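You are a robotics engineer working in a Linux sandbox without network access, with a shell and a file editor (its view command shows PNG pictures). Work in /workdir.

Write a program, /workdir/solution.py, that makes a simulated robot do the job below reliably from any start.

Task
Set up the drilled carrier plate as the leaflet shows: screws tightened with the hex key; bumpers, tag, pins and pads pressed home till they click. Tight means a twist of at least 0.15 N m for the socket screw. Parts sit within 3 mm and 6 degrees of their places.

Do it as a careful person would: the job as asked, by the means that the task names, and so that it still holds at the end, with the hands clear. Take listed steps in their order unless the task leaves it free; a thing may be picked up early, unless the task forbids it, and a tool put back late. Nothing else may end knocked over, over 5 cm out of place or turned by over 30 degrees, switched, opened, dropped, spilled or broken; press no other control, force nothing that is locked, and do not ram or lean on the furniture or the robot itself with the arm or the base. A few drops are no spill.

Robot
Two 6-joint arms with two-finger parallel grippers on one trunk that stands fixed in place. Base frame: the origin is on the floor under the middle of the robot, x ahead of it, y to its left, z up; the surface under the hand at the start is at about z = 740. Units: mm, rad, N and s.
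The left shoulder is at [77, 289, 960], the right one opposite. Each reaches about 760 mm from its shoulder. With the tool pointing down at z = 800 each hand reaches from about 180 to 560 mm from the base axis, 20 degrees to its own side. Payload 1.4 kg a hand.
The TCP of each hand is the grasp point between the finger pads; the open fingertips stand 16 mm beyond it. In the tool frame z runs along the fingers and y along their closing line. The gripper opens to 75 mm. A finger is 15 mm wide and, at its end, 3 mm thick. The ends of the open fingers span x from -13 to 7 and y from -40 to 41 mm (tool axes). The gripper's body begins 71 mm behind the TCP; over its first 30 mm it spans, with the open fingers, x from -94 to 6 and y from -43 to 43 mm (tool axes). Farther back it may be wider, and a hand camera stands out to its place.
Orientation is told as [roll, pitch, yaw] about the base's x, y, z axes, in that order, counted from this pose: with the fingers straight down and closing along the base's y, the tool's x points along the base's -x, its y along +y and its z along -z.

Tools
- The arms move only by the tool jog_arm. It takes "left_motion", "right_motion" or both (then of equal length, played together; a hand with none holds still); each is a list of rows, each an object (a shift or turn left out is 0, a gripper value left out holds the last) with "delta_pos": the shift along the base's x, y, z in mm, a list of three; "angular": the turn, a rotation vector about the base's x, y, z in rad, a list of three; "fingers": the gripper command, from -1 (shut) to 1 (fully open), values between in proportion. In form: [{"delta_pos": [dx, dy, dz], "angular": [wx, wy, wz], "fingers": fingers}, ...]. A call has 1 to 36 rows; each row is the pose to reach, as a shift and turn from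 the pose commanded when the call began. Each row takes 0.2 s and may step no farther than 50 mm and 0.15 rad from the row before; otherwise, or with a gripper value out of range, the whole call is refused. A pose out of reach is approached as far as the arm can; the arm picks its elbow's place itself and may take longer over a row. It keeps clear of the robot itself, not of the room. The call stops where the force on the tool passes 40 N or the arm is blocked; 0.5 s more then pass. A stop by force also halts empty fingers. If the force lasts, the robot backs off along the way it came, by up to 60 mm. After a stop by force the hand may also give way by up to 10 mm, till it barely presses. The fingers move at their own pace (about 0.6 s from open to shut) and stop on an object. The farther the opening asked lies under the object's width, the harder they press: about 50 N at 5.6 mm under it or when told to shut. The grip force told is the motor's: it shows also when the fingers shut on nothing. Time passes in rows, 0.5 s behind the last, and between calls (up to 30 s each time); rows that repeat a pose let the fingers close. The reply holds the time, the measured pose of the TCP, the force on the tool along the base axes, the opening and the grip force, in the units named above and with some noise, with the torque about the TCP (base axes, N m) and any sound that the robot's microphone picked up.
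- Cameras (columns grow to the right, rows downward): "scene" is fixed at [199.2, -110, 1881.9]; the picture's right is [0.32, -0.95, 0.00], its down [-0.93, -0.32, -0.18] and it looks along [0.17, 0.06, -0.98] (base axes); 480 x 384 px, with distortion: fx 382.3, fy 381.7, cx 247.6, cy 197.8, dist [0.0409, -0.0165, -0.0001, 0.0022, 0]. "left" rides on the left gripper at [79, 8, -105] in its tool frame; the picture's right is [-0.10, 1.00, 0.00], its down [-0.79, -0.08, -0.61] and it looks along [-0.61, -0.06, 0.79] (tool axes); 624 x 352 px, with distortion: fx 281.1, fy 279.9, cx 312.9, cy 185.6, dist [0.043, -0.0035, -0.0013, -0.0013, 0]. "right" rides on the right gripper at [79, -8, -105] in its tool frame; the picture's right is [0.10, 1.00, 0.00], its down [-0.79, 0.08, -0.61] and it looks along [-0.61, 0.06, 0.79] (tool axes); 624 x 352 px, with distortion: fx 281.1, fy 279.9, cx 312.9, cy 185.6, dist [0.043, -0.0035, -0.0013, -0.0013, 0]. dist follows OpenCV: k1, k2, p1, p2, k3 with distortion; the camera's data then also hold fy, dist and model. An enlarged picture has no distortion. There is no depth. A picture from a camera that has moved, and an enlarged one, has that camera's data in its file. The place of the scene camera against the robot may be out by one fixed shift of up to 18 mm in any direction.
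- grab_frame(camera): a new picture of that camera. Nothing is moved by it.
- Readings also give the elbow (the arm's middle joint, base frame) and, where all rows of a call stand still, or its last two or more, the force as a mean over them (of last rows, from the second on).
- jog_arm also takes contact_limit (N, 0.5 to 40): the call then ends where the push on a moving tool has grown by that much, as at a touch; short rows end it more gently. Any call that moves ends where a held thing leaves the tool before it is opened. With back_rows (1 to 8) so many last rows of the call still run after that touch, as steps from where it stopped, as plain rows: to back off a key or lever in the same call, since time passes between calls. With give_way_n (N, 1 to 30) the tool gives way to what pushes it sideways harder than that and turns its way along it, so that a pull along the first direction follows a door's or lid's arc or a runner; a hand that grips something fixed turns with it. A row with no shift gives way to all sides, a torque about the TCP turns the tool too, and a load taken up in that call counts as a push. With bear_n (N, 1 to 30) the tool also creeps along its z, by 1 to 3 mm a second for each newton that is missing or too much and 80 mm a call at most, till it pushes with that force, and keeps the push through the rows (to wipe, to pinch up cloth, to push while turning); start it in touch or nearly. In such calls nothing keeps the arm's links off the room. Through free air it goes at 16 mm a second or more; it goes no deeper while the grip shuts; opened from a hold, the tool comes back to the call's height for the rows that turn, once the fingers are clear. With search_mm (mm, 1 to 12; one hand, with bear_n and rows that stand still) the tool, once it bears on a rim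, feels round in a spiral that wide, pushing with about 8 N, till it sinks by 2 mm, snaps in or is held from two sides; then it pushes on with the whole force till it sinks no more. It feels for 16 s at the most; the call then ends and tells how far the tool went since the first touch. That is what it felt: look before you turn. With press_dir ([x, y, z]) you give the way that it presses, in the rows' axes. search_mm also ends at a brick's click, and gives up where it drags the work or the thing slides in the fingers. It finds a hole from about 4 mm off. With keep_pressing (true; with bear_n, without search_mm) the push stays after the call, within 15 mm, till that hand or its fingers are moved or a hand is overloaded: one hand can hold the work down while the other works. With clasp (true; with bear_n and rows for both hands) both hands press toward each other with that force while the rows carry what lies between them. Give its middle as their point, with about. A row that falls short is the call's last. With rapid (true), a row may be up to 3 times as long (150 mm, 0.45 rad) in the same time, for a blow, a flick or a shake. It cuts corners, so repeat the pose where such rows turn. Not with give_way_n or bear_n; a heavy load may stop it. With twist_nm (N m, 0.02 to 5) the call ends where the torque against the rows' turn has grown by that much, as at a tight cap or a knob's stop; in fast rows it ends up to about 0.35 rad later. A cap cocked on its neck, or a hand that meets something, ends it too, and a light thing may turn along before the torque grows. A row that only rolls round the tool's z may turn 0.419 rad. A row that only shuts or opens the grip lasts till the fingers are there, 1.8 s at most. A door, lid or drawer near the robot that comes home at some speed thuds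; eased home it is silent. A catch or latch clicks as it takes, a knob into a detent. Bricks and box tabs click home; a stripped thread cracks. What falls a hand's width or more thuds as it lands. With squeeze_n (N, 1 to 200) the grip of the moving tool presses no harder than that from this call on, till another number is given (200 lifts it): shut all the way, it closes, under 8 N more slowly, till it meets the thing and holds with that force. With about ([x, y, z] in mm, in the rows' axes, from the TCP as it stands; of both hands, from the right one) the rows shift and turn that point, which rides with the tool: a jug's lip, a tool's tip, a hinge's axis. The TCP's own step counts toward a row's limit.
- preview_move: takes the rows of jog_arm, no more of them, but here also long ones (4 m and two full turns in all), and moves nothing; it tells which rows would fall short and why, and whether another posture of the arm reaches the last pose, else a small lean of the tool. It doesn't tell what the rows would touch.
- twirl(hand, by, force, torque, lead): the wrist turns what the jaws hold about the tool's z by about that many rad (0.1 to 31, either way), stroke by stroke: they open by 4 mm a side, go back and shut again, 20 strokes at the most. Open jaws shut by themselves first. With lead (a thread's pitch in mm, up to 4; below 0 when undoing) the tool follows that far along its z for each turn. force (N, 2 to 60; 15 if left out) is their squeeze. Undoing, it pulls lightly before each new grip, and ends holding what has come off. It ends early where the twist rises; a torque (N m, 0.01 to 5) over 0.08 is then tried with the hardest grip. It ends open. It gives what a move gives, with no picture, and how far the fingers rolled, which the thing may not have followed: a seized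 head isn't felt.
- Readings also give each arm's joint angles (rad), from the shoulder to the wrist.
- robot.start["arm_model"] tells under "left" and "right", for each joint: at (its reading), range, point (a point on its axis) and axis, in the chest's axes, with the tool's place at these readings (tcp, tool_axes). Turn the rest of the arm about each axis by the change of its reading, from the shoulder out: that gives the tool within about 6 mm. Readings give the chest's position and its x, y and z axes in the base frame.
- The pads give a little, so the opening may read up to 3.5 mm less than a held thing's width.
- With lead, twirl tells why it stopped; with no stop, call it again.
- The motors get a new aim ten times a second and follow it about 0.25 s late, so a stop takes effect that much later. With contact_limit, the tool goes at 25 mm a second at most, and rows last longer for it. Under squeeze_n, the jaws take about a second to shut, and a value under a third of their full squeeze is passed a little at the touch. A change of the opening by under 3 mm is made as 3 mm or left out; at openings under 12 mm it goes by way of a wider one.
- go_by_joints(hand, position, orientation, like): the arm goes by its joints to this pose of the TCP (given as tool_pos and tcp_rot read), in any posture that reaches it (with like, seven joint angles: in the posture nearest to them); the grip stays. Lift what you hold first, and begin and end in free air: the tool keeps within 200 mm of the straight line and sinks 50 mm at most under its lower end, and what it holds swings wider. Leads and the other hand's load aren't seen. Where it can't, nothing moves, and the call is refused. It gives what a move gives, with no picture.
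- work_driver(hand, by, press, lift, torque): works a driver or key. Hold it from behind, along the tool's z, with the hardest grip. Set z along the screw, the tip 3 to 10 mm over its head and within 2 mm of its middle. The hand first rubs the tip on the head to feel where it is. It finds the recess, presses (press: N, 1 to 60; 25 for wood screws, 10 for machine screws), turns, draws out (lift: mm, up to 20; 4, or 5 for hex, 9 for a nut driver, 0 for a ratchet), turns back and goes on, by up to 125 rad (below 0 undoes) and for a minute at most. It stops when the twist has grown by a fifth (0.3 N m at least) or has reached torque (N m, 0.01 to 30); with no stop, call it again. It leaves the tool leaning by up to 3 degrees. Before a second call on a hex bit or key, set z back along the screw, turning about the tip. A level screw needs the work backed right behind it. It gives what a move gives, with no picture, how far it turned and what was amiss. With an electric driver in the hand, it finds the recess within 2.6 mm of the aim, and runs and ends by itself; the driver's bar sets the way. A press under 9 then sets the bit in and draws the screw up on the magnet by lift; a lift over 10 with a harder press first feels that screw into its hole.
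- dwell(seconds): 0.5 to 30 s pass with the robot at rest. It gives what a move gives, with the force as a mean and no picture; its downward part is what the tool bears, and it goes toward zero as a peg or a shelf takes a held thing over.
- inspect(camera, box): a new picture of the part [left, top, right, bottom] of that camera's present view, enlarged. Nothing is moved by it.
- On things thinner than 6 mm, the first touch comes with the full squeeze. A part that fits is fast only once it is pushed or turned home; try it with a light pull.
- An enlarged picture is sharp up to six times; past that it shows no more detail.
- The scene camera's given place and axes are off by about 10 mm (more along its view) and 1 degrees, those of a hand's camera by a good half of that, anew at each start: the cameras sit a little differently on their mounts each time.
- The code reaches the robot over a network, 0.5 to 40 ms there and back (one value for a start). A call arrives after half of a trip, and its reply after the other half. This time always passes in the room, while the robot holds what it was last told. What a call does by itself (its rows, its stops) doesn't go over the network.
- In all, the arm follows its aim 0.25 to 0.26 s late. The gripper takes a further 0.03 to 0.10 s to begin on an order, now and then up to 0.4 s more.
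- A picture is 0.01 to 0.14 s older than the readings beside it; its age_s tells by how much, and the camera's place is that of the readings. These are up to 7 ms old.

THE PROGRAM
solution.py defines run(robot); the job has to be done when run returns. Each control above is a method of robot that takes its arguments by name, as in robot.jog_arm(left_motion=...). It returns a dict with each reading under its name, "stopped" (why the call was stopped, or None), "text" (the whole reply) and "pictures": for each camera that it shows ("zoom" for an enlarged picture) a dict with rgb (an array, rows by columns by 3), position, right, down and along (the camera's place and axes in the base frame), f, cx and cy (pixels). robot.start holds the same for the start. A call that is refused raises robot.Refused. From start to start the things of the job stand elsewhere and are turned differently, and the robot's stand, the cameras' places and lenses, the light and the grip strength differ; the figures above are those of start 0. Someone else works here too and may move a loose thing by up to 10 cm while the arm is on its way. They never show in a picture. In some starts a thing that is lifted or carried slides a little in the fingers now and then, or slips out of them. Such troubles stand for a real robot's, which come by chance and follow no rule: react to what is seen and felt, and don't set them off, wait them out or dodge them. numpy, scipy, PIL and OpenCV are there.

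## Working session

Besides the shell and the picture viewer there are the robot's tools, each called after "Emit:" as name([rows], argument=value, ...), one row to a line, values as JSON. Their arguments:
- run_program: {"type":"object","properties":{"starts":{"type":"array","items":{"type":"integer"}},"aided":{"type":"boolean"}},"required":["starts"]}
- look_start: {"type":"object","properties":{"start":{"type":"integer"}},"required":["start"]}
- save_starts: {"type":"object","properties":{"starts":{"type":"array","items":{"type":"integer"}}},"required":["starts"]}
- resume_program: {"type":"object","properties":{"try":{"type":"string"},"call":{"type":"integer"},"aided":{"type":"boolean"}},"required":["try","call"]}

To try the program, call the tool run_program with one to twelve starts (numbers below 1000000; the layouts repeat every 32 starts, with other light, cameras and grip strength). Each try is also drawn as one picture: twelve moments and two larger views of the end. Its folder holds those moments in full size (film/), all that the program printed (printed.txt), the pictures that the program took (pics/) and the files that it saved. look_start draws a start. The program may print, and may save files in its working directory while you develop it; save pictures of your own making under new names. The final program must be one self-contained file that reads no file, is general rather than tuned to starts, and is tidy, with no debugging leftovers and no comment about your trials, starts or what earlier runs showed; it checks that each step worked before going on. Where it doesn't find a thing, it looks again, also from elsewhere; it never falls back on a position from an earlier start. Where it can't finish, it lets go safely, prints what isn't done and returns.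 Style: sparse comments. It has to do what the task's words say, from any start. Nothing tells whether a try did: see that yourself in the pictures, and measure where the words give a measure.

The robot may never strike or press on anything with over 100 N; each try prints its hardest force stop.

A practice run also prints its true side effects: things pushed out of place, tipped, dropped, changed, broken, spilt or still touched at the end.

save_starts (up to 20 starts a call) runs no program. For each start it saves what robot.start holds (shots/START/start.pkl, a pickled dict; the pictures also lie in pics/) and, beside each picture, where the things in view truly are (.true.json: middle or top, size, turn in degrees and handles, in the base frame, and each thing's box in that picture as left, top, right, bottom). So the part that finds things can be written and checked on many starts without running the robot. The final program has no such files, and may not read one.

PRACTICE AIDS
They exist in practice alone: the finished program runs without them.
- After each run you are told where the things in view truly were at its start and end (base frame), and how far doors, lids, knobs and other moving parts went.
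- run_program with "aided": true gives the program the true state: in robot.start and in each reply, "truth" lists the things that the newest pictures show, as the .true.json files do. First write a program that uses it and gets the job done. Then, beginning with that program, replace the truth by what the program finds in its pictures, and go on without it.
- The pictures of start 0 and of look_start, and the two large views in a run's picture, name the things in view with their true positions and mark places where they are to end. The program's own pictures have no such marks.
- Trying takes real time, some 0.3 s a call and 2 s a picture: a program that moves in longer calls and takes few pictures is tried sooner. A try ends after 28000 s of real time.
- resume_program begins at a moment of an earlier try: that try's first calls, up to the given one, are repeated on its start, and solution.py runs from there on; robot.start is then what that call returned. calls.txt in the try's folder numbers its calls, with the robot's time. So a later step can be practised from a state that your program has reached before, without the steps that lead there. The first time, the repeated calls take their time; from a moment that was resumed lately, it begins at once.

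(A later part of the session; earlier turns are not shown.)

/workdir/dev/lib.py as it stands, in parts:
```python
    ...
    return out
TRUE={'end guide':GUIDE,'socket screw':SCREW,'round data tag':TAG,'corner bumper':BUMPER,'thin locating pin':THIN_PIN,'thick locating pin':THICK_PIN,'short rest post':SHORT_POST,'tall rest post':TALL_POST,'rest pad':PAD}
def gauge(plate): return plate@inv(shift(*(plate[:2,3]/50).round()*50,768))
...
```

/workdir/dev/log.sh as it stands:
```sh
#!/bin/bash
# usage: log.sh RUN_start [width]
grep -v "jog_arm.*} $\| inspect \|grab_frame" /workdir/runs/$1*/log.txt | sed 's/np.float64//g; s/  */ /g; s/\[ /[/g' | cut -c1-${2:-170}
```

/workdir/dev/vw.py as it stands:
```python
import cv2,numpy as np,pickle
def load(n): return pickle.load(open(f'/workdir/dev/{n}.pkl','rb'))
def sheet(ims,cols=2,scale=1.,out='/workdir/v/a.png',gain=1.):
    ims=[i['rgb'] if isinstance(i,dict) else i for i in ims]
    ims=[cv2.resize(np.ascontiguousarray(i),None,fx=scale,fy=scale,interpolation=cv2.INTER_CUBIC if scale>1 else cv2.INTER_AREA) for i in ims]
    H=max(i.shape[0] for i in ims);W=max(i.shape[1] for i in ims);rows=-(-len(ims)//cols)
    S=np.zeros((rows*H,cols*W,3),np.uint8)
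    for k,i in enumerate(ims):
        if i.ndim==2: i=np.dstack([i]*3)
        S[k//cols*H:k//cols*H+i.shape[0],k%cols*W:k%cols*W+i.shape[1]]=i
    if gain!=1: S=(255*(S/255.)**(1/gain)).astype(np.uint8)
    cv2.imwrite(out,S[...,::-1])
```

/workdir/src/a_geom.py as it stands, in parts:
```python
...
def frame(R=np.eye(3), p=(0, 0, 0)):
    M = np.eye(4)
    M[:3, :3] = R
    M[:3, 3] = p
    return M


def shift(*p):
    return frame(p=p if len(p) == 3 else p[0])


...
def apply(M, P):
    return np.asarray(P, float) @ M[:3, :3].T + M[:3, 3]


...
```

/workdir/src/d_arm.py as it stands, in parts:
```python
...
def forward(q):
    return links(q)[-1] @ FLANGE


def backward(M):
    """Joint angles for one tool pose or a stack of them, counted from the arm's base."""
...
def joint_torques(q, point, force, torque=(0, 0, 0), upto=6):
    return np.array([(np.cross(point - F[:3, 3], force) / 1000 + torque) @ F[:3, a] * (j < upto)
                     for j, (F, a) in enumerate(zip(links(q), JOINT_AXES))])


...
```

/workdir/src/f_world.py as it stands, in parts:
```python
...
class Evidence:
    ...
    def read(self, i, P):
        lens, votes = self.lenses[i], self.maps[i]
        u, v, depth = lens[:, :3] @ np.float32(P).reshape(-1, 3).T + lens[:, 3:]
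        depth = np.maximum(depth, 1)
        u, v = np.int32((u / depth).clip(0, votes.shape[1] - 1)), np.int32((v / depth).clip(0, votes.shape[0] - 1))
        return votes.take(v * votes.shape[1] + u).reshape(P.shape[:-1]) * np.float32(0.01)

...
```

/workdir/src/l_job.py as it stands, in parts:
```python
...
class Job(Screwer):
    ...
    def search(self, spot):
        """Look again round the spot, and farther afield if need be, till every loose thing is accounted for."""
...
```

View /workdir/v/a.png

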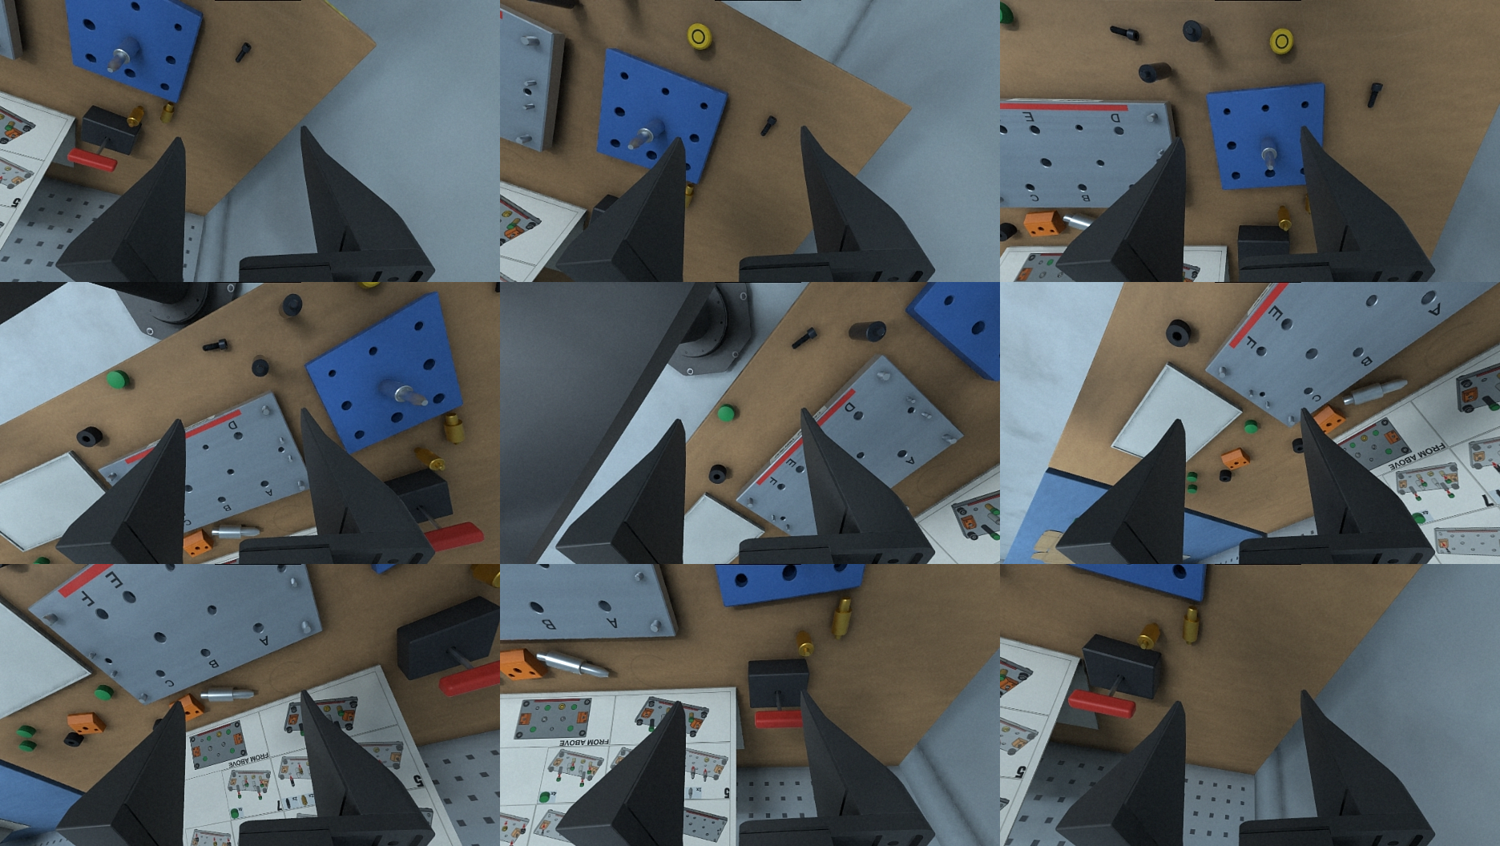

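```bash
cd /workdir/dev; bash log.sh 026_start40 150 | awk '/^=====/{p=($0~/black post/)} p' | grep -v "^CK" | head -120
```

```text
===== A black post [('left', False, 20, 30)] lean 30.0 1.15 t 626.0
[v98 examine]
examine black post 0.53 0.76 174 [2.14 -0.09 -2.67]
[v99 examine]
examine black post 0.52 0.85 174 [1.55 -0.02 0.2 ]
miss [0.29 0.9 0.49 -0.15 -0. -0.36]
closed 19.1 20 57.5 [-0.04 0.05 -0.52 -0.05 0.34 0.03]
held black post 0.19 121 [1.97 0.29 -0.28 -0.65 0.27 0.38]
held black post 0.25 118 [3.73 0.89 0. -1.29 9.72 1. ]
[v100 not held]
held black post 0.25 188 [1.67 0.66 -1.52 -0.53 5.25 0.36]
held black post 0.29 195 [2.86 0.64 -3.03 -1.34 7.19 0.98]
[v101 not held]
plate 0.72 530 [-1.32 -4.3 -0.6 -0.03 -0.03 -0.19]
[v102 wide]
held black post 0.18 180 [0.31 0.14 -0.2 -0.01 0.79 0.01]
held black post 0.27 193 [2.58 0.69 -2.84 -0.76 4.74 0.51]
[v103 not held]
plate 0.7 524 [-0.01 0.29 -0.13 0. -0.08 -0.1 ]
[v104 wide]
hover [5.24 -0.51 31.05]
settled [5.71 -0.86 30.9 ]
touch [7.38 -1.96 30.91]
push 2 [7.5 -1.88 30.91] [-1.38 0.46] F [0.1 0.3 3.9] 18.9
push 4 [7.91 -1.6 30.93] [-1.17 0.05] F [0.2 0.3 6.4] 18.9
push 7 [7.72 -1.55 30.86] [-1.42 0.06] F [0.2 0.5 9.4] 18.9
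held black post 0.17 181 [0.48 -0.14 -0.27 0.06 0.75 -0.03]
held black post 0.28 195 [2.93 0.53 -2.64 -0.53 6.18 0.38]
[v105 not held]
plate 0.7 514 [0.75 1.18 -0.14 -0.1 0.01 0.17]
[v106 wide]
seen 7.07 -2.79 30.93
push 0 [6.47 -2.63 31.11] [-1.27 0.28] F [1.1 0. 1.5] 18.9
held black post 0.19 182 [0.9 -0.1 0.17 0.05 1.41 -0.03]
held black post 0.31 197 [3.84 0.57 -2.13 -0.47 4.73 0.32]
[v107 held]
plate 0.7 540 [-0.6 -0.76 -0.12 0.11 0.06 0.01]
[v108 wide]
hover [4.03 4.34 30.78]
settled [8.74 -2.58 31.55]
touch [8.96 -2.35 31.22]
push 2 [4.77 -1.12 31.11] [-1.27 -0.07] F [-6.1 1.1 4.6] 18.9
push 4 [5.06 -1.11 31.36] [-1.09 -0.14] F [-0.7 -0.1 9. ] 18.9
push 7 [4.3 0.05 30.67] [-1.01 -0.23] F [-3.9 0.1 11.7] 18.9
held black post 0.32 201 [0.52 0.04 -0.02 -0.05 0.82 0.04]
held black post 0.33 200 [0.85 0.05 -0.18 -0.24 1.93 0.18]
[v109 held]
plate 0.71 520 [-0.42 1.6 -0.41 -0.11 0.11 -0.01]
[v110 wide]
seen 4.02 0.42 30.75
push 0 [4.64 0.19 31.49] [-0.95 0.03] F [1.7 -0.2 3.2] 18.9
held black post 0.34 202 [-0.22 -0.05 -0.3 -0.07 0.38 0.04]
held black post 0.35 204 [-0.24 -0.11 -0.54 -0.21 -0.01 0.15]
[v111 held]
plate 0.72 540 [0.76 -1.27 0.79 0.05 -0.25 -0.13]
[v112 wide]
hover [4.18 0.96 31.38]
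settled [4.97 0.62 31.08]
touch [8.23 -2.94 30.6 ]
push 2 [8.43 -3.53 31.1 ] [-1.17 0.95] F [-0.8 1.1 8.5] 18.8
push 4 [8.72 -3.53 31.08] [-1.04 0.51] F [-1. 1. 10.9] 18.8
push 7 [7.36 -3.63 30.98] [-1.3 0.58] F [0.4 -0.2 14. ] 18.8
held black post 0.36 203 [0.83 -0.24 0.13 0.1 -0.33 -0.11]
held black post 0.37 204 [1.53 -0.16 -0.01 0.18 0.61 -0.15]
[v113 held]
plate 0.72 560 [-0.59 0.45 -0.17 0.01 0.12 0.01]
[v114 wide]
seen 7.06 -2.84 30.59
push 0 [7.63 -3.06 30.53] [-1.64 0.29] F [-1.3 -0.6 5.1] 18.8
held black post 0.38 210 [0.78 0.05 0.63 0.11 -0.1 -0.07]
held black post 0.38 210 [0.96 0.14 0.96 0.28 0.98 -0.19]
[v115 held]
plate 0.72 564 [0.28 -1.14 0.12 0.06 -0.08 -0.05]
[v116 wide]
hover [6.68 -2.46 29.12]
settled [6.37 -3.31 28.94]
touch [6.93 -3.24 28.92]
push 2 [7.26 -2.3 29.08] [-1.56 0.49] F [-0.9 1.5 9.6] 18.8
push 4 [7.37 -2.13 29.05] [-1.54 0.4 ] F [1.2 0.5 13.1] 18.8
push 7 [6.91 -1.94 28.83] [-1.61 0.37] F [0.7 1. 15.6] 18.8
held black post 0.38 212 [0.79 -0.02 0.61 0.06 -0.75 -0.05]
[v117 held]
plate 0.71 553 [-0.05 0.77 -0.4 -0.08 0.16 0.09]
[v118 wide]
seen 6.92 -3.08 28.29
push 0 [7.59 -2.55 28.6 ] [-1.04 0.58] F [-2.5 0.7 6.5] 18.8
held black post 0.37 213 [-0.28 0.03 -0.15 0.04 1.02 -0.03]
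held black post 0.38 213 [-0.38 0.06 0.18 0.1 1.87 -0.08]
[v119 held]
plate 0.71 548 [0.33 0.18 0.31 -0.04 -0.11 0.03]
[v120 wide]
hover [6.52 -2.45 28.59]
settled [6.49 -4.35 28.16]
touch [6.66 -3.95 28.21]
push 2 [6.76 -3.68 28.47] [-1.44 0.77] F [0.1 -0.5 7.8] 18.8
push 4 [6.39 -2.98 27.96] [-1.52 0.75] F [-1.1 -0.2 10.5] 18.8
push 7 [6. -2.79 27.9 ] [-1.47 0.7 ] F [1.3 0.1 14.9] 18.8
held black post 0.36 215 [0.45 -0.02 0.31 -0.01 0.23 0.01]
held black post 0.36 215 [0.49 -0.04 0.52 -0.1 1.03 0.08]
[v121 held]
plate 0.7 564 [-0.84 0.17 -0.42 0.11 0.21 0. ]
[v122 wide]
seen 6.54 -2.24 27.84
push 0 [7.42 -2.27 28.22] [-1.86 0.32] F [1.8 0. 5.8] 18.8
held black post 0.37 215 [0.24 0.04 0.28 0.07 0.16 -0.06]
held black post 0.36 210 [0.36 0.15 0.28 0.29 0.2 -0.23]
[v123 held]
plate 0.7 571 [0.72 -0.65 -0.01 0.11 -0.16 -0.1 ]
[v124 wide]
hover [6.25 -1.92 27.42]
settled [6.6 -2.31 27.81]
touch [7.54 -1.95 27.67]
push 2 [7.12 -1.91 27.86] [-1.41 0.57] F [-0.6 1. 8.9] 18.8
push 4 [6.72 -1.92 27.7 ] [-1.21 0.43] F [0.7 1.1 12. ] 18.8
push 7 [6.21 -1.64 27.39] [-1.25 0.28] F [-0.9 0.5 13. ] 18.8
held black post 0.37 214 [0.29 -0.04 0.2 0.02 0.16 -0.03]
held black post 0.37 211 [0.27 -0.06 0.73 -0.05 1.44 0.03]
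[v125 held]
plate 0.7 557 [-0.61 0.89 0. -0.17 0.16 0.06]
[v126 wide]
```

```bash
cd /workdir/dev; export OMP_NUM_THREADS=1 OPENBLAS_NUM_THREADS=1; cat show.py; python show.py 026_start40 98 99 100 102 106 125 c3 g0.6
```

```text
from harness import *
"show.py RUN_start idx... [RUN_start idx...] [xSCALE] [gGAMMA] [cCOLS] [raw]"
opt=lambda c,d:next((float(a[1:]) for a in sys.argv[1:] if a[0]==c and a[1:2].isdigit()),d)
ims=[];groups=[]
for a in sys.argv[1:]:
    if '_start' in a: groups.append((a,[]))
    elif not(a[0] in 'xgc' and a[1:2].isdigit()) and a!='raw': groups[-1][1].append(a)
for run,sel in groups:
    for i,v in enumerate(kept(run)):
        if sel and str(i) not in sel and v.info[0] not in sel and v.info[1] not in sel: continue
        items=[(KINDS[v.info[1]].shape,v.info[2])] if v.info[1] in KINDS and 'raw' not in sys.argv else []
        im=np.ascontiguousarray((255*(v.rgb/255.)**opt('g',.7)).astype('u1'))
        im=draw(v,v.pose,items,1,[(v.hand,v.tool,.5)],im=im);cv2.putText(im,f'{run[9:]}:{i} {v.info[0]}',(5,20),0,.6,(255,255,0));ims.append(im)
sheet(ims,int(opt('c',4 if len(ims)>9 else 3 if len(ims)>4 else 2)),opt('x',.6 if len(ims)>9 else .8))
```

View /workdir/v/a.png

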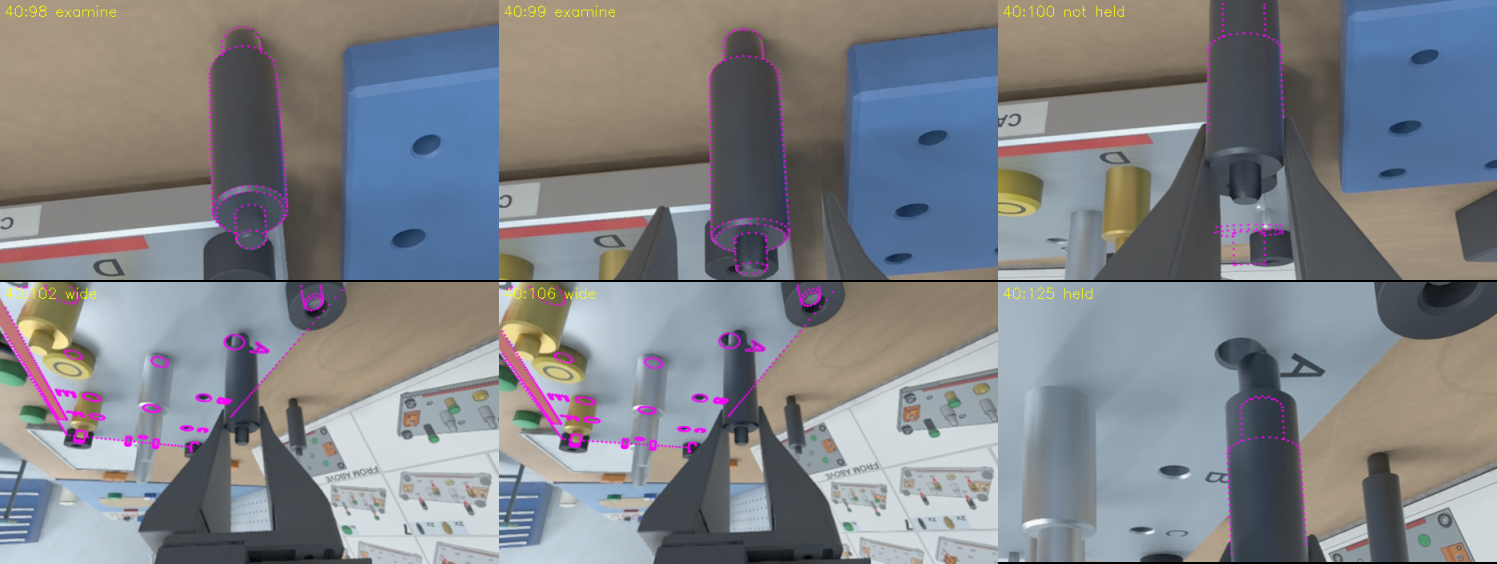

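```bash
cd /workdir/dev; bash log.sh 026_start52 150 | awk '/^=====/{p=($0~/black post/)} p' | grep -v "^CK" | head -50; grep -h "^held" ../runs/026*/log.txt | sed 's/end guide/guide/;s/hex key/key/;s/ post/post/;s/ pin/pin/' | awk '{k=$2; b=int($3*10); h[k" "b]++; ks[k]} END{for(k in ks){printf "%-10s",k; for(b=1;b<10;b++) printf " %4d",h[k" "b]; print ""}}'
```

```text
===== A black post [('left', False, 20, 0)] lean 0.0 0.05 t 682.4
[v106 examine]
examine black post 0.5 0.72 180 [1.45 -0.23 1.25]
[v107 examine]
examine black post 0.49 0.81 176 [0.72 -0.35 0.25]
miss [-0.11 -0.31 0.42 0.1 0.22 -0.05]
closed 19.0 20 57.0 [-0.44 -0.54 0.01 -0.18 0.12 0.13]
held black post 0.53 106 [1.02 -0.44 -0.86 -0.45 -0.79 -0.01]
[v108 held]
held black post 0.61 161 [-0.01 0.03 0.04 0.06 0.1 0. ]
[v109 held]
plate 0.56 415 [-0.82 0.02 0.07 -0.03 0.33 -0.2 ]
[v110 wide]
held black post 0.52 161 [0.01 0.01 -0.02 0.02 0. 0. ]
[v111 held]
plate 0.52 403 [0.15 -0.35 0.32 -0.19 -0.09 0.12]
[v112 wide]
hover [-0.64 -0.21 17.53]
settled [-0.64 -0.21 17.53]
touch [0.67 0.35 9.23]
push 2 [0.63 0.52 -0.15] [0.41 -0.21] F [-0.8 0.7 -1.6] 19.0
push 3 [1.64 0.76 -0.83] [0.11 -0.26] F [0.9 -1.6 4.9] 19.0
pressed 3 [1.64 0.76 -0.83]
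push 0 [1.45 0.48 -0.76] [-0.34 -0.06] F [1.8 -0.3 0.6] 19.0
plate 0.55 382 [-0.86 0.28 -0.34 0.04 0.03 -0.23]
[v113 seated]
seated 0.65 150 0.63 [0.32 0.18 -0.46 0.37 0.05 0. ]
===== C black post [('left', False, 20, 6)] lean 45.0 5.39 t 710.0
[v114 examine]
examine black post 0.42 0.68 171 [2.1 -1.83 2.1 ]
[v115 examine]
examine black post 0.48 0.54 170 [-0.51 0.68 0.22]
miss [-0.11 0.16 -0.2 -0.19 0.03 -0.31]
closed 19.0 20 56.4 [-0.31 -0.79 -0.95 0.07 -0.06 -0. ]
held black post 0.49 112 [-0.74 0.07 1.87 0.05 4.7 0.05]
[v116 held]
===== C black post [] lean 40.31 2.45 t 722.5
held black post 0.63 222 [-0.39 -0.09 0.77 0.08 2.32 0.06]
[v117 held]
plate 0.76 501 [0.15 -0.19 0.18 0.08 -0.19 -0.05]
[v118 wide]
held black post 0.48 210 [-0.07 -0.04 0.21 0.06 1.01 0.04]
[v119 held]
plate 0.77 436 [0.49 0.7 0.52 0.15 -0.17 0.04]
[v120 wide]
hover [-0.37 -1.24 16.56]
settled [-0.23 0.26 16.5 ]
touch [-0.43 0.54 12.83]
push 2 [-0.69 0.2 11.54] [0. 0.08] F [-1.1 0.7 2. ] 18.6
push 4 [-0.57 -0.48 10.95] [0.08 0.24] F [1.4 -0.8 5. ] 18.6
tag           0    0    0    0    0    0    0   14    1
thickpin      0    0    1   10    9    2    1    0    0
guide         0    0    0    0    9   25   15    1    0
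pad           0    0    0    0    5   29   28    0    0
key           0    0    6    8   51   16    0    0    0
goldpost      0    0    0    0   19   12    0    0    0
bumper        1    1    0    4   37   27   18    2    0
thinpin       0    0    0   13    4    0    0    0    0
blackpost     4    5   26   11    8   17    8    0    0
screw         0    0    0    1   12   19   14    1    0
```

```bash
cd /workdir/dev; bash log.sh 026_start51 170 | grep -v "^CK" | head -40; bash log.sh 026_start32 170 | grep -v "^CK" | head -48
```

```text
3 dwell 5.8 w1.3 c1 {'seconds': 0.5} 
38 dwell 48.2 w1.4 c2 {'seconds': 0.5} 
===== left end guide [('left', False, 50, 0)] lean 0.0 0.74 t 154.1
[v0 examine]
examine end guide 0.73 0.89 289 [0.28 -0.09 0.06]
[v1 examine]
examine end guide 0.73 0.88 289 [-0.94 -0.36 0.17]
miss [0.04 -0.22 -0.35 0.01 0.16 0.1 ]
closed 49.4 50 56.8 [0.17 0.07 2.1 -0.07 0.13 0.15]
held end guide 0.74 251 [-0.51 -0.22 -1.84 0.07 -1.13 -0.19]
[v2 held]
held end guide 0.74 250 [-0. 0.01 -0.06 0.02 0.37 0.07]
[v3 held]
plate 0.71 289 [1.47 -1.4 -0.04 0.2 -0.21 -0.31]
[v4 wide]
held end guide 0.74 252 [-0.01 0.02 0. 0.01 0.16 0.02]
[v5 held]
plate 0.7 289 [0.28 1.02 0.03 0.04 -0.05 0.11]
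[v6 wide]
hover [-0.52 0.39 12.67]
settled [-0.15 -1.85 15.86]
touch [-0.05 -0.47 9.7 ]
push 2 [1.12 0.69 6.74] [-0.4 -0.39] F [-0.1 0. 0.7] 49.4
push 3 [1.96 -0.01 0.61] [-0.69 -0.45] F [0.1 0. 1.5] 49.4
pressed 3 [1.96 -0.01 0.61]
push 0 [1.39 -0.77 0.42] [-0.53 -0.32] F [-0.6 0.6 -0.3] 49.4
plate 0.69 324 [-0.29 0.71 0.04 0.02 -0.13 0.15]
[v7 seated]
seated 0.73 289 0.83 [0.26 -0.24 0.39 0.63 -0.83 -0.01]
===== right end guide [('right', False, 50, 30)] lean 30.0 2.72 t 185.3
[v8 examine]
examine end guide 0.82 0.9 288 [1. 0.05 -0.16]
[v9 examine]
examine end guide 0.71 0.85 285 [1.76 1.75 0.25]
miss [2.62 -1.16 1.37 0.19 0.51 -0.03]
closed 49.4 50 57.2 [-0.52 -0.43 -2.21 0.13 0.06 0.2 ]
held end guide 0.7 227 [-2.04 -1.23 -0.95 0.25 0.53 -0.58]
[v10 held]
trouble no end guide can be brought to its place
127 dwell 209.2 w9.4 c42 {'seconds': 0.7} 
3 dwell 7.6 w1.7 c1 {'seconds': 0.5} 
38 dwell 54.3 w1.2 c2 {'seconds': 0.5} 
===== left end guide [('right', False, 50, 0), ('left', False, 50, 0)] lean 0.0 3.03 t 197.6
[v0 examine]
examine end guide 0.04 -0.9 289 [-0.28 -1.01 -0.26]
trouble the end guide is not where it was
98 dwell 203.0 w1.6 c60 {'seconds': 0.7} 
search [461.18 -459.66 750. ] [] [('bumper', array([411.1 , -368.91, 756.99]), (0.7786615326981597)), ('end guide', array([378.79, -475.22, 749.03]), (0.9961026691094943)
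===== right end guide [('right', False, 50, 15)] lean 15.0 1.81 t 215.9
[v1 examine]
examine end guide 0.65 0.91 289 [0.35 1.02 3.05]
[v2 examine]
examine end guide 0.65 0.91 289 [0.26 0.26 0.25]
miss [-1.28 -0.28 -1.06 0.13 -0.45 -0.09]
closed 49.4 50 49.8 [-0.59 -0.87 -1.37 0.01 -0.29 0.11]
held end guide 0.67 262 [0.1 -0.26 0.78 0.35 -0.2 0.11]
[v3 held]
held end guide 0.59 256 [-0.3 -0.01 0.28 -0.18 -3.96 -0.02]
[v4 held]
plate 0.76 302 [-0.39 1.39 0.48 -0.2 -0.62 0.1 ]
[v5 wide]
held end guide 0.63 257 [0.04 0.02 -0.05 -0.01 -0.32 -0.08]
[v6 held]
plate 0.75 302 [0.17 -0. 0.36 -0.01 -0.13 -0.08]
[v7 wide]
hover [-0.2 0.78 16.41]
settled [0.07 0.1 15.59]
touch [0.66 -0.18 8.12]
push 2 [1.66 0.41 6.19] [-0.29 -0.38] F [1. 1.9 0.8] 49.4
push 3 [1.66 0.15 0.99] [-0.74 -0.2 ] F [-0.4 0.6 1.2] 49.4
pressed 3 [1.66 0.15 0.99]
push 0 [0.71 0.22 1.03] [-0.46 -0.22] F [0.4 0.7 1.6] 49.4
plate 0.74 320 [-0.29 0.28 -0.43 -0.05 -0.03 0.02]
[v8 seated]
seated 0.68 289 0.71 [0.49 0.12 0.57 -0.23 -1.02 -0. ]
===== left end guide [('right', False, 50, 30), ('left', False, 50, 0)] lean 0.0 3.21 t 245.8
[v9 examine]
examine end guide 0.8 0.91 286 [-3.59 1.68 1.83]
[v10 examine]
examine end guide 0.67 0.83 285 [-0.37 0.53 -0.36]
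miss [-0.15 -0.45 0.75 -0.01 -0.16 0.13]
closed 49.4 50 49.8 [-0.23 0.87 -0.23 0.11 0.43 -0.12]
held end guide 0.59 229 [-0.9 -0.48 0.8 0.19 0.26 -0.01]
[v11 held]
held end guide 0.59 226 [-0.35 0.05 0.35 0.01 0.03 -0.02]
[v12 held]
[v13 examine]
examine end guide 0.71 0.76 316 [1.59 -0.07 0.66]
```

```bash
cd /workdir/dev; bash log.sh 026_start52 150 | awk '/^=====/{p=($0~/C black post/)} p' | grep -v "^CK" | sed -n '22,50p'; bash log.sh 026_start32 170 | grep -v "^CK" | sed -n '49,110p' | grep -n -i -B7 -A7 "left the tool" | cut -c1-200 | grep -v "^[0-9]*-\(left\|right\|chest\|t:\)" | head -50;  export OMP_NUM_THREADS=1 OPENBLAS_NUM_THREADS=1; python show.py 026_start52 116 119 120 121 122 026_start51 9 10 c3 g0.6
```

```text
push 2 [-0.69 0.2 11.54] [0. 0.08] F [-1.1 0.7 2. ] 18.6
push 4 [-0.57 -0.48 10.95] [0.08 0.24] F [1.4 -0.8 5. ] 18.6
push 3 [-1.08 -0.09 10.74] [0.22 0.13] F [-5. 5.1 3.4] 18.6
push 6 [-1.15 -1.09 10.55] [0.41 0.37] F [-0.3 -1.3 7.1] 18.6
push 12 [-1. -1.24 10.69] [0.43 0.77] F [0.4 0.1 13. ] 18.6
pressed 12 [-1. -1.24 10.69]
push 0 [0.69 1.5 11.27] [-0.18 -0.09] F [0.7 -0.1 -0.8] 18.6
plate 0.75 522 [-0.22 0.26 -0.33 0.04 0.04 -0.02]
[v121 seated]
seated 0.06 158 -0.18 [-0.55 -0.38 -0.25 -0.97 0.9 0. ]
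trouble the black post is not where it was
531 dwell 752.6 w1.3 c88 {'seconds': 0.7} stops so far: 1
search [502. 28.73 778. ] [] [('black post', array([521.39, 58.16, 777.98]), (0.8826663946997305))]
===== C black post [('right', False, 20, 60), ('left', True, 20, 64)] lean 30.0 8.96 t 779.4
[v122 examine]
examine black post 0.5 0.07 166 [0.34 -2.24 -1.67]
[v123 examine]
examine black post 0.56 0.81 98 [-0.83 1.14 0.3 ]
miss [-0.56 -1.11 -0.13 0.21 -0.31 0.05]
closed 18.6 20 57.2 [-0.08 -0.03 0. -0. 0.01 0. ]
held black post 0.68 121 [0.07 -1.15 0.29 -0.29 -0.94 -0.22]
[v124 held]
held black post 0.74 148 [-0.09 0.03 0.03 -0.31 -0.67 -0.18]
[v125 held]
[v126 offered]
offered 0.61 135 [1.96 -0.39 1.03] apart 19.65
[v127 offered]
offered 0.69 133 [-0.28 0.09 -0.04] apart 5.0
miss [0.46 0.56 0.34 0.32 0.06 -0.29]
```

View /workdir/v/a.png

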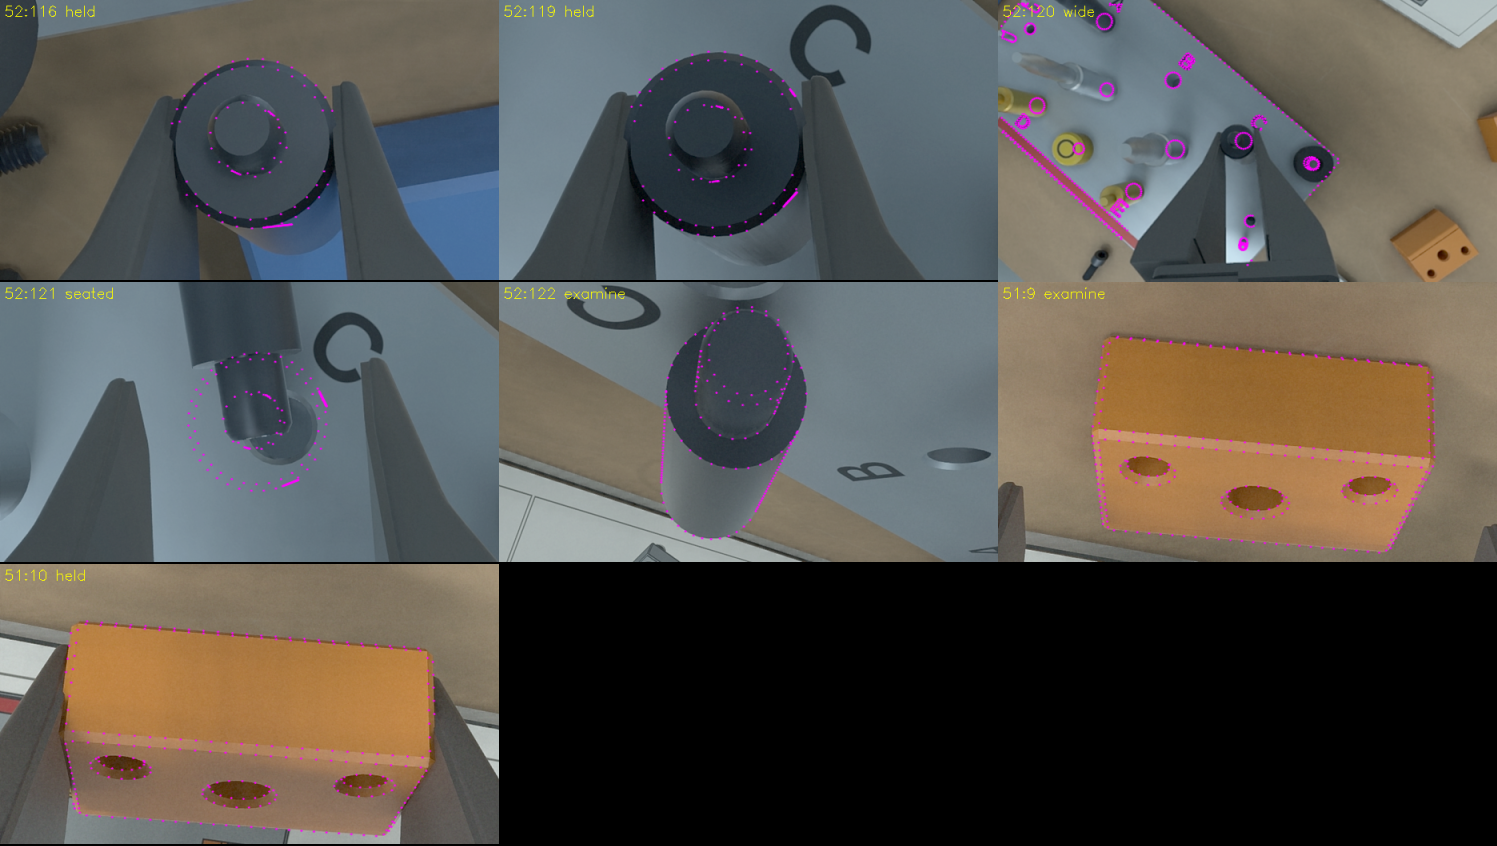

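```bash
cd /workdir/dev; grep -h "STOPTEXT" ../runs/026*/log.txt | cut -c1-200 | sed 's/row [0-9]*/row N/' | sort | uniq -c; bash log.sh 026_start37 170 | awk '/^=====/{p=($0~/bumper/)} p' | grep "^=====\|^push\|^pressed\|^again\|^seated\|STOPTEXT" | sed 's/([^)]*)//g' | tail -62 | cut -c1-120
```

```text
      1 STOPTEXT t: 268.6
      1 STOPTEXT t: 288.7
      1 STOPTEXT t: 304.5
      1 STOPTEXT t: 323.4
      1 STOPTEXT t: 379.8
      1 STOPTEXT t: 388.9
      1 STOPTEXT t: 408.9
      1 STOPTEXT t: 428.6
      1 STOPTEXT t: 445.1
      1 STOPTEXT t: 486.8
      1 STOPTEXT t: 561.5
      1 STOPTEXT t: 659.7
      1 STOPTEXT t: 744.5
      1 STOPTEXT t: 829.3
      1 STOPTEXT t: 843.4
      1 STOPTEXT t: 872.5
      1 STOPTEXT t: 957.7
      1 STOPTEXT t: 967.3
      1 STOPTEXT t: 993.8
===== corner 4 bumper [] lean 0.0 0.15 t 202.7
===== corner 4 bumper [] lean 0.76 0.07 t 221.0
push 2 [-0.08 -1.12 6.05] [-0.02 0.52] F [0.6 1.1 0.3] 26.9
push 8 [0.83 -1.84 -0.81] [-0.33 0.73] F [0.2 1.1 6.2] 26.9
push 12 [1.09 -1. -0.98] [-0.37 0.32] F [1.7 0.9 13.6] 26.9
push 16 [1.22 -0.7 -1.95] [-0.36 0.27] F [1.1 1. 15.1] 26.9
pressed 16 heard: snap [1.22 -0.7 -1.95]
push 0 [-0.59 -0.63 -2. ] [0.22 0.28] F [-5.3 -2.9 -1.4] 26.9
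seated 0.84 92 0.92 [-0.44 -0.19 -0.44 0.07 -0.15 -0. ]
===== corner 2 bumper [] lean 38.0 2.63 t 242.3
push 2 [0.94 1.22 6.59] [-0.16 -0.47] F [1. -0.7 1.1] 26.9
push 8 [1.51 1.89 0.8 ] [-0.11 -0.54] F [2.9 2.2 8. ] 26.9
STOPTEXT t: 268.6
pressed 12 [2.11 0.95 0.93]
push 0 [1.25 0.68 0.67] [-0.14 -0.14] F [0.2 -0.7 0.6] 26.9
seated 0.72 106 0.92 [0.31 0.12 1.17 -0.04 0.3 0. ]
again right 38.0
push 8 [0.76 0.82 0.52] [-0.18 0.06] F [0.7 0.5 9.4] 26.9
STOPTEXT t: 288.7
pressed 12 [0.61 -0.42 1.13]
push 0 [-0.25 0.13 0.7 ] [0.14 0.3 ] F [-1. -1.1 0.4] 26.9
seated 0.72 114 0.92 [0.36 0.51 1.29 -0.01 -0.53 0. ]
again right 38.0
push 8 [0.97 1.78 -2.76] [-0.13 -0.15] F [0.7 -0.7 8.2] 26.6
STOPTEXT t: 304.5
pressed 12 [1.05 0.71 -2.18]
push 0 [0.52 1.12 -2.57] [-0.11 0. ] F [2.1 0.2 -0.4] 26.6
seated 0.72 114 0.92 [0.43 0.45 1.11 0.01 -0.62 0. ]
again right 38.0
push 8 [1.86 2.13 4.48] [-0.19 -0.08] F [0.5 0.5 8.5] 26.6
STOPTEXT t: 323.4
pressed 12 [2.31 0.85 5. ]
push 0 [1.28 0.61 5.01] [-0.18 -0.25] F [0.2 -0.4 -0.8] 26.6
seated 0.75 114 0.92 [0.54 0.25 1.02 0.01 -0.66 0. ]
===== corner 3 bumper [] lean 0.0 0.38 t 327.2
===== corner 3 bumper [] lean 0.54 0.0 t 346.1
push 2 [-0.23 -0.08 9.64] [0.04 0.07] F [0.1 0. 0.6] 26.9
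push 8 [1.42 -0.27 -1.52] [-0.36 0.15] F [-0.4 -0.4 4.7] 26.9
push 12 [2.01 -0.4 -2.25] [-0.19 0.12] F [0.9 -0.3 11.1] 26.9
push 16 [2.52 -0.38 -3.73] [-0.37 0.14] F [-0.3 0.4 14.4] 26.9
pressed 16 heard: snap [2.52 -0.38 -3.73]
push 0 [1. 0.01 -2.68] [-0.11 0.09] F [-2.1 0.6 -2.4] 26.9
seated 0.85 90 0.91 [0.04 -0.1 -1.19 0.07 -0.11 -0. ]
===== corner 1 bumper [] lean 45.0 6.07 t 365.6
===== corner 1 bumper [, ] lean 30.0 12.3 t 378.8
push 2 [1.74 0.08 8.63] [-0.33 0.18] F [-0.3 0.6 0.9] 26.6
push 8 [1.9 -0.15 0.09] [-0.05 0.17] F [2.4 -0.5 6.1] 26.6
push 12 [1.26 -0.44 -0.99] [-0.25 0.19] F [-2.8 0.5 12.1] 26.6
push 16 [1.98 -1.06 -1.66] [-0.38 0.25] F [0.5 -0.3 14.3] 26.6
pressed 16 heard: snap [1.98 -1.06 -1.66]
push 0 [2.18 -0.17 -0.66] [-0.51 0.09] F [1.7 0.4 0.1] 26.6
seated 0.85 92 0.92 [0.13 -0.08 -0.38 0.1 -0.16 -0. ]
```

```bash
cd /workdir/dev; cat > t81.py <<'E'
import re,glob,collections
for f in sorted(glob.glob('/workdir/runs/026*/log.txt')):
    W=collections.Counter();N=collections.Counter();last=0;T=0
    for l in open(f):
        m=re.match(r'(\d+) (\w+) (\S+) w([\d.]+) c',l)
        if m: W[m[2]]+=float(m[4]);N[m[2]]+=1;T=float(m[3]) if m[3]!='None' else T
    print(f[-15:-8],T,{k:(N[k],round(W[k]/N[k],1)) for k in W},round(sum(W.values())))
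E
python t81.py; grep -h "blocked\|short" ../runs/026*/log.txt | grep -v STOPTEXT | cut -c1-330 | head -4
```

```text
start32 1150.8 {'jog_arm': (531, 5.3), 'dwell': (5, 1.5), 'grab_frame': (82, 1.1), 'inspect': (92, 0.9)} 2980
start34 1142.7 {'jog_arm': (562, 5.8), 'dwell': (4, 1.8), 'grab_frame': (80, 1.1), 'inspect': (81, 0.8)} 3437
start37 881.2 {'jog_arm': (423, 3.2), 'dwell': (3, 1.6), 'grab_frame': (94, 1.1), 'inspect': (120, 0.8)} 1562
start38 1045.9 {'jog_arm': (467, 5.7), 'dwell': (7, 1.6), 'grab_frame': (79, 1.1), 'inspect': (73, 0.9)} 2817
start40 1073.5 {'jog_arm': (589, 3.4), 'dwell': (3, 2.3), 'grab_frame': (116, 1.0), 'inspect': (146, 0.8)} 2242
start44 1150.1 {'jog_arm': (603, 5.5), 'dwell': (2, 1.2), 'grab_frame': (77, 1.1), 'inspect': (82, 0.9)} 3491
start45 1092.3 {'jog_arm': (529, 5.4), 'dwell': (4, 1.8), 'grab_frame': (79, 1.1), 'inspect': (82, 0.8)} 3033
start50 738.6 {'jog_arm': (382, 2.9), 'dwell': (3, 1.2), 'grab_frame': (88, 1.0), 'inspect': (102, 0.8)} 1281
start51 250.9 {'jog_arm': (71, 3.8), 'dwell': (12, 7.5), 'grab_frame': (41, 1.3), 'inspect': (13, 1.0)} 427
start52 989.6 {'jog_arm': (448, 3.6), 'dwell': (10, 1.3), 'grab_frame': (113, 1.0), 'inspect': (126, 0.8)} 1836
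start57 993.4 {'jog_arm': (469, 3.5), 'dwell': (7, 1.6), 'grab_frame': (112, 1.1), 'inspect': (129, 0.8)} 1860
start63 26.5 {'jog_arm': (11, 2.3), 'dwell': (1, 1.4), 'grab_frame': (9, 1.6), 'inspect': (2, 1.1)} 44
stopped in row 7 (right hand): the arm was blocked; the commanded pose is now the measured one
169 jog_arm 268.6 w5.5 c51 {'right_motion': 7} stops so far: 1 | stopped in row 7 (right hand): the arm was blocked; the commanded pose is now the measured one
stopped in row 7 (right hand): the arm was blocked; the commanded pose is now the measured one
186 jog_arm 288.7 w5.7 c52 {'right_motion': 7} stops so far: 2 | stopped in row 7 (right hand): the arm was blocked; the commanded pose is now the measured one
```

```bash
cd /workdir; cd dev; cat > t82.py <<'E'
from lib import *
import re
for f in sorted(glob.glob('/workdir/runs/026*/log.txt')):
    L=open(f).read().split('\n')
    for i,l in enumerate(L):
        if l.startswith('STOPTEXT'):
            blk='\n'.join(L[i:i+22]);m=re.search(r'stopped in row \d+ \((\w+) hand\): (.*?);',blk)
            if not m: print(blk[-300:]);continue
            h=m[1];g=lambda k:np.array(eval(re.search(h+'_'+k+r': (.*)',blk)[1]))
            prev=[x for x in L[max(0,i-6):i] if x.startswith('push')][-1:]
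            M=frame(Rotation.from_euler('xyz',g('tcp_rot')).as_matrix()@DOWN,g('tool_pos'));q=backward(shift(-BASES[h])@M)
            tq=joint_torques(q,apply(forward(q),(0,0,12)),np.array([0,0,-1.]))
            print(f[-10:-8],l[9:],h,m[2][:22],q,'per N',(tq*(1/STIFFNESS+GIVE)*100).round(2),g('wrist_force'),prev[0][:8] if prev else '')
E
OMP_NUM_THREADS=1 python t82.py
```

```text
32 t: 379.8 left the held thing left th [-0.18  0.2   0.94 -1.05  0.15  1.71] per N [ 0.    0.25  0.18 -0.19  0.17  0.03] [ 1.3 -0.4  0.3] 
32 t: 744.5 right the held thing left th [ 0.55  0.88 -0.33 -0.6   0.11  0.94] per N [ 0.    0.57  0.3  -0.13  0.17  0.01] [ 0.8 -0.3 -0.5] 
: 26.9
right_finger_force: 26.0
right_joint angles: [0.492, 1.145, 0.0, 0.906, 0.456, 1.841, 0.436]
right_elbow: [289.0, -177.2, 1069.1]
right joints allow a turn about the tool's z of: [1.571, -2.443]
chest position: [-0.1, 0.1, 960.0]
chest axes: [[1.0, 0.0, 0.0], [0.0, 1.0, 0.0], [0.0, 0.0, 1.0]]
: 26.9
right_finger_force: 21.3
right_joint angles: [0.496, 1.152, 0.0, 0.894, 0.463, 1.852, 0.436]
right_elbow: [289.9, -176.1, 1067.0]
right joints allow a turn about the tool's z of: [1.571, -2.443]
chest position: [-0.1, 0.1, 960.0]
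chest axes: [[1.0, 0.0, 0.0], [0.0, 1.0, 0.0], [0.0, 0.0, 1.0]]
: 26.6
right_finger_force: 22.0
right_joint angles: [0.494, 1.155, 0.0, 0.885, 0.471, 1.847, 0.433]
right_elbow: [289.9, -176.0, 1067.2]
right joints allow a turn about the tool's z of: [1.571, -2.443]
chest position: [-0.1, 0.1, 960.0]
chest axes: [[1.0, 0.0, 0.0], [0.0, 1.0, 0.0], [0.0, 0.0, 1.0]]
th: 26.6
right_finger_force: 21.9
right_joint angles: [0.494, 1.15, 0.0, 0.859, 0.501, 1.85, 0.435]
right_elbow: [289.8, -175.8, 1068.0]
right joints allow a turn about the tool's z of: [1.571, -2.443]
chest position: [-0.1, 0.1, 960.0]
chest axes: [[1.0, 0.0, 0.0], [0.0, 1.0, 0.0], [0.0, 0.0, 1.0]]
h: 22.8
right_finger_force: 22.4
right_joint angles: [0.529, 1.038, 0.0, 0.923, 0.449, 1.541, 0.035]
right_elbow: [273.9, -175.0, 1094.0]
right joints allow a turn about the tool's z of: [1.92, -2.094]
chest position: [-0.1, 0.1, 960.0]
chest axes: [[1.0, 0.0, 0.0], [0.0, 1.0, 0.0], [0.0, 0.0, 1.0]]
th: 31.8
right_finger_force: 0.2
right_joint angles: [-0.634, 0.134, 0.0, 1.607, 1.285, 1.553, 0.007]
right_elbow: [104.8, -333.0, 1222.0]
left joints allow a turn about the tool's z of: [1.92, -2.094]
chest position: [-0.1, 0.1, 960.0]
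chest axes: [[1.0, 0.0, 0.0], [0.0, 1.0, 0.0], [0.0, 0.0, 1.0]]
h: 26.1
right_finger_force: 24.7
right_joint angles: [0.515, 1.073, 0.0, 1.079, 0.25, 1.934, 0.349]
right_elbow: [279.1, -175.9, 1085.9]
right joints allow a turn about the tool's z of: [1.745, -2.443]
chest position: [-0.1, 0.2, 959.7]
chest axes: [[1.0, 0.0, 0.0], [0.0, 1.0, 0.0], [0.0, 0.0, 1.0]]

right_finger_force: 21.0
right_joint angles: [0.466, 1.148, 0.0, 0.916, 0.426, 1.684, 0.131]
right_elbow: [293.1, -183.0, 1068.0]
right joints allow a turn about the tool's z of: [1.92, -2.269]
chest position: [-0.2, 0.2, 959.7]
chest axes: [[1.0, 0.0, 0.0001], [0.0, 1.0, 0.0], [-0.0001, 0.0, 1.0]]
h: 26.8
right_finger_force: 21.3
right_joint angles: [0.466, 1.131, 0.0, 0.927, 0.424, 1.684, 0.134]
right_elbow: [291.0, -184.0, 1072.0]
right joints allow a turn about the tool's z of: [1.92, -2.269]
chest position: [-0.1, 0.2, 959.7]
chest axes: [[1.0, 0.0, 0.0], [0.0, 1.0, 0.0], [0.0, 0.0, 1.0]]

right_finger_force: 21.0
right_joint angles: [0.461, 1.143, 0.0, 0.899, 0.436, 1.676, 0.131]
right_elbow: [293.0, -184.2, 1069.2]
right joints allow a turn about the tool's z of: [1.92, -2.094]
chest position: [-0.2, 0.2, 959.7]
chest axes: [[1.0, 0.0, 0.0001], [0.0, 1.0, 0.0], [-0.0001, 0.0, 1.0]]
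: 15.0
right_finger_force: 57.1
right_joint angles: [0.675, 1.061, 0.0, 0.915, 0.534, 1.812, 0.297]
right_elbow: [256.0, -143.9, 1089.1]
right joints allow a turn about the tool's z of: [1.745, -2.443]
chest position: [-0.1, 0.2, 959.7]
chest axes: [[1.0, 0.0, 0.0], [0.0, 1.0, 0.0], [0.0, 0.0, 1.0]]
0
right_finger_force: 0.1
right_joint angles: [-0.618, 0.14, 0.0, 1.613, 1.309, 1.557, -0.058]
right_elbow: [106.1, -332.9, 1221.1]
left joints allow a turn about the tool's z of: [1.571, -2.443]
chest position: [0.0, 0.2, 959.7]
chest axes: [[1.0, 0.0, -0.0001], [0.0, 1.0, 0.0], [0.0001, 0.0, 1.0]]
: 23.2
right_finger_force: 23.4
right_joint angles: [0.534, 1.108, 0.0, 0.796, 0.553, 1.562, -0.03]
right_elbow: [281.0, -168.8, 1078.1]
right joints allow a turn about the tool's z of: [2.094, -2.094]
chest position: [-0.1, 0.2, 959.7]
chest axes: [[1.0, 0.0, 0.0], [0.0, 1.0, 0.0], [0.0, 0.0, 1.0]]

right_finger_force: 0.1
right_joint angles: [-0.641, 0.138, 0.0, 1.611, 1.314, 1.564, -0.07]
right_elbow: [105.0, -333.9, 1220.9]
left joints allow a turn about the tool's z of: [2.443, -1.571]
chest position: [-0.1, 0.2, 959.7]
chest axes: [[1.0, 0.0, -0.0001], [0.0, 1.0, 0.0], [0.0001, 0.0, 1.0]]
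th: 23.7
right_finger_force: 0.1
right_joint angles: [-0.611, 0.129, 0.0, 1.602, 1.346, 1.562, 0.012]
right_elbow: [104.1, -330.8, 1221.8]
left joints allow a turn about the tool's z of: [3.491, -0.698]
chest position: [0.1, 0.0, 960.2]
chest axes: [[1.0, 0.0, 0.0], [0.0, 1.0, 0.0], [0.0, 0.0, 1.0]]

right_finger_force: 26.0
right_joint angles: [1.014, 1.18, 0.0, 0.859, 0.473, 1.555, 0.002]
right_elbow: [198.9, -75.9, 1061.0]
right joints allow a turn about the tool's z of: [2.094, -2.094]
chest position: [-0.2, -0.1, 959.9]
chest axes: [[1.0, 0.0, 0.0], [0.0, 1.0, 0.0001], [0.0, -0.0001, 1.0]]
 22.7
right_finger_force: 26.4
right_joint angles: [0.719, 1.038, 0.0, 0.925, 0.522, 1.319, -0.286]
right_elbow: [246.0, -137.2, 1094.2]
right joints allow a turn about the tool's z of: [2.269, -1.745]
chest position: [-0.0, 0.0, 960.0]
chest axes: [[1.0, 0.0, 0.0], [0.0, 1.0, 0.0], [0.0, 0.0, 1.0]]
```

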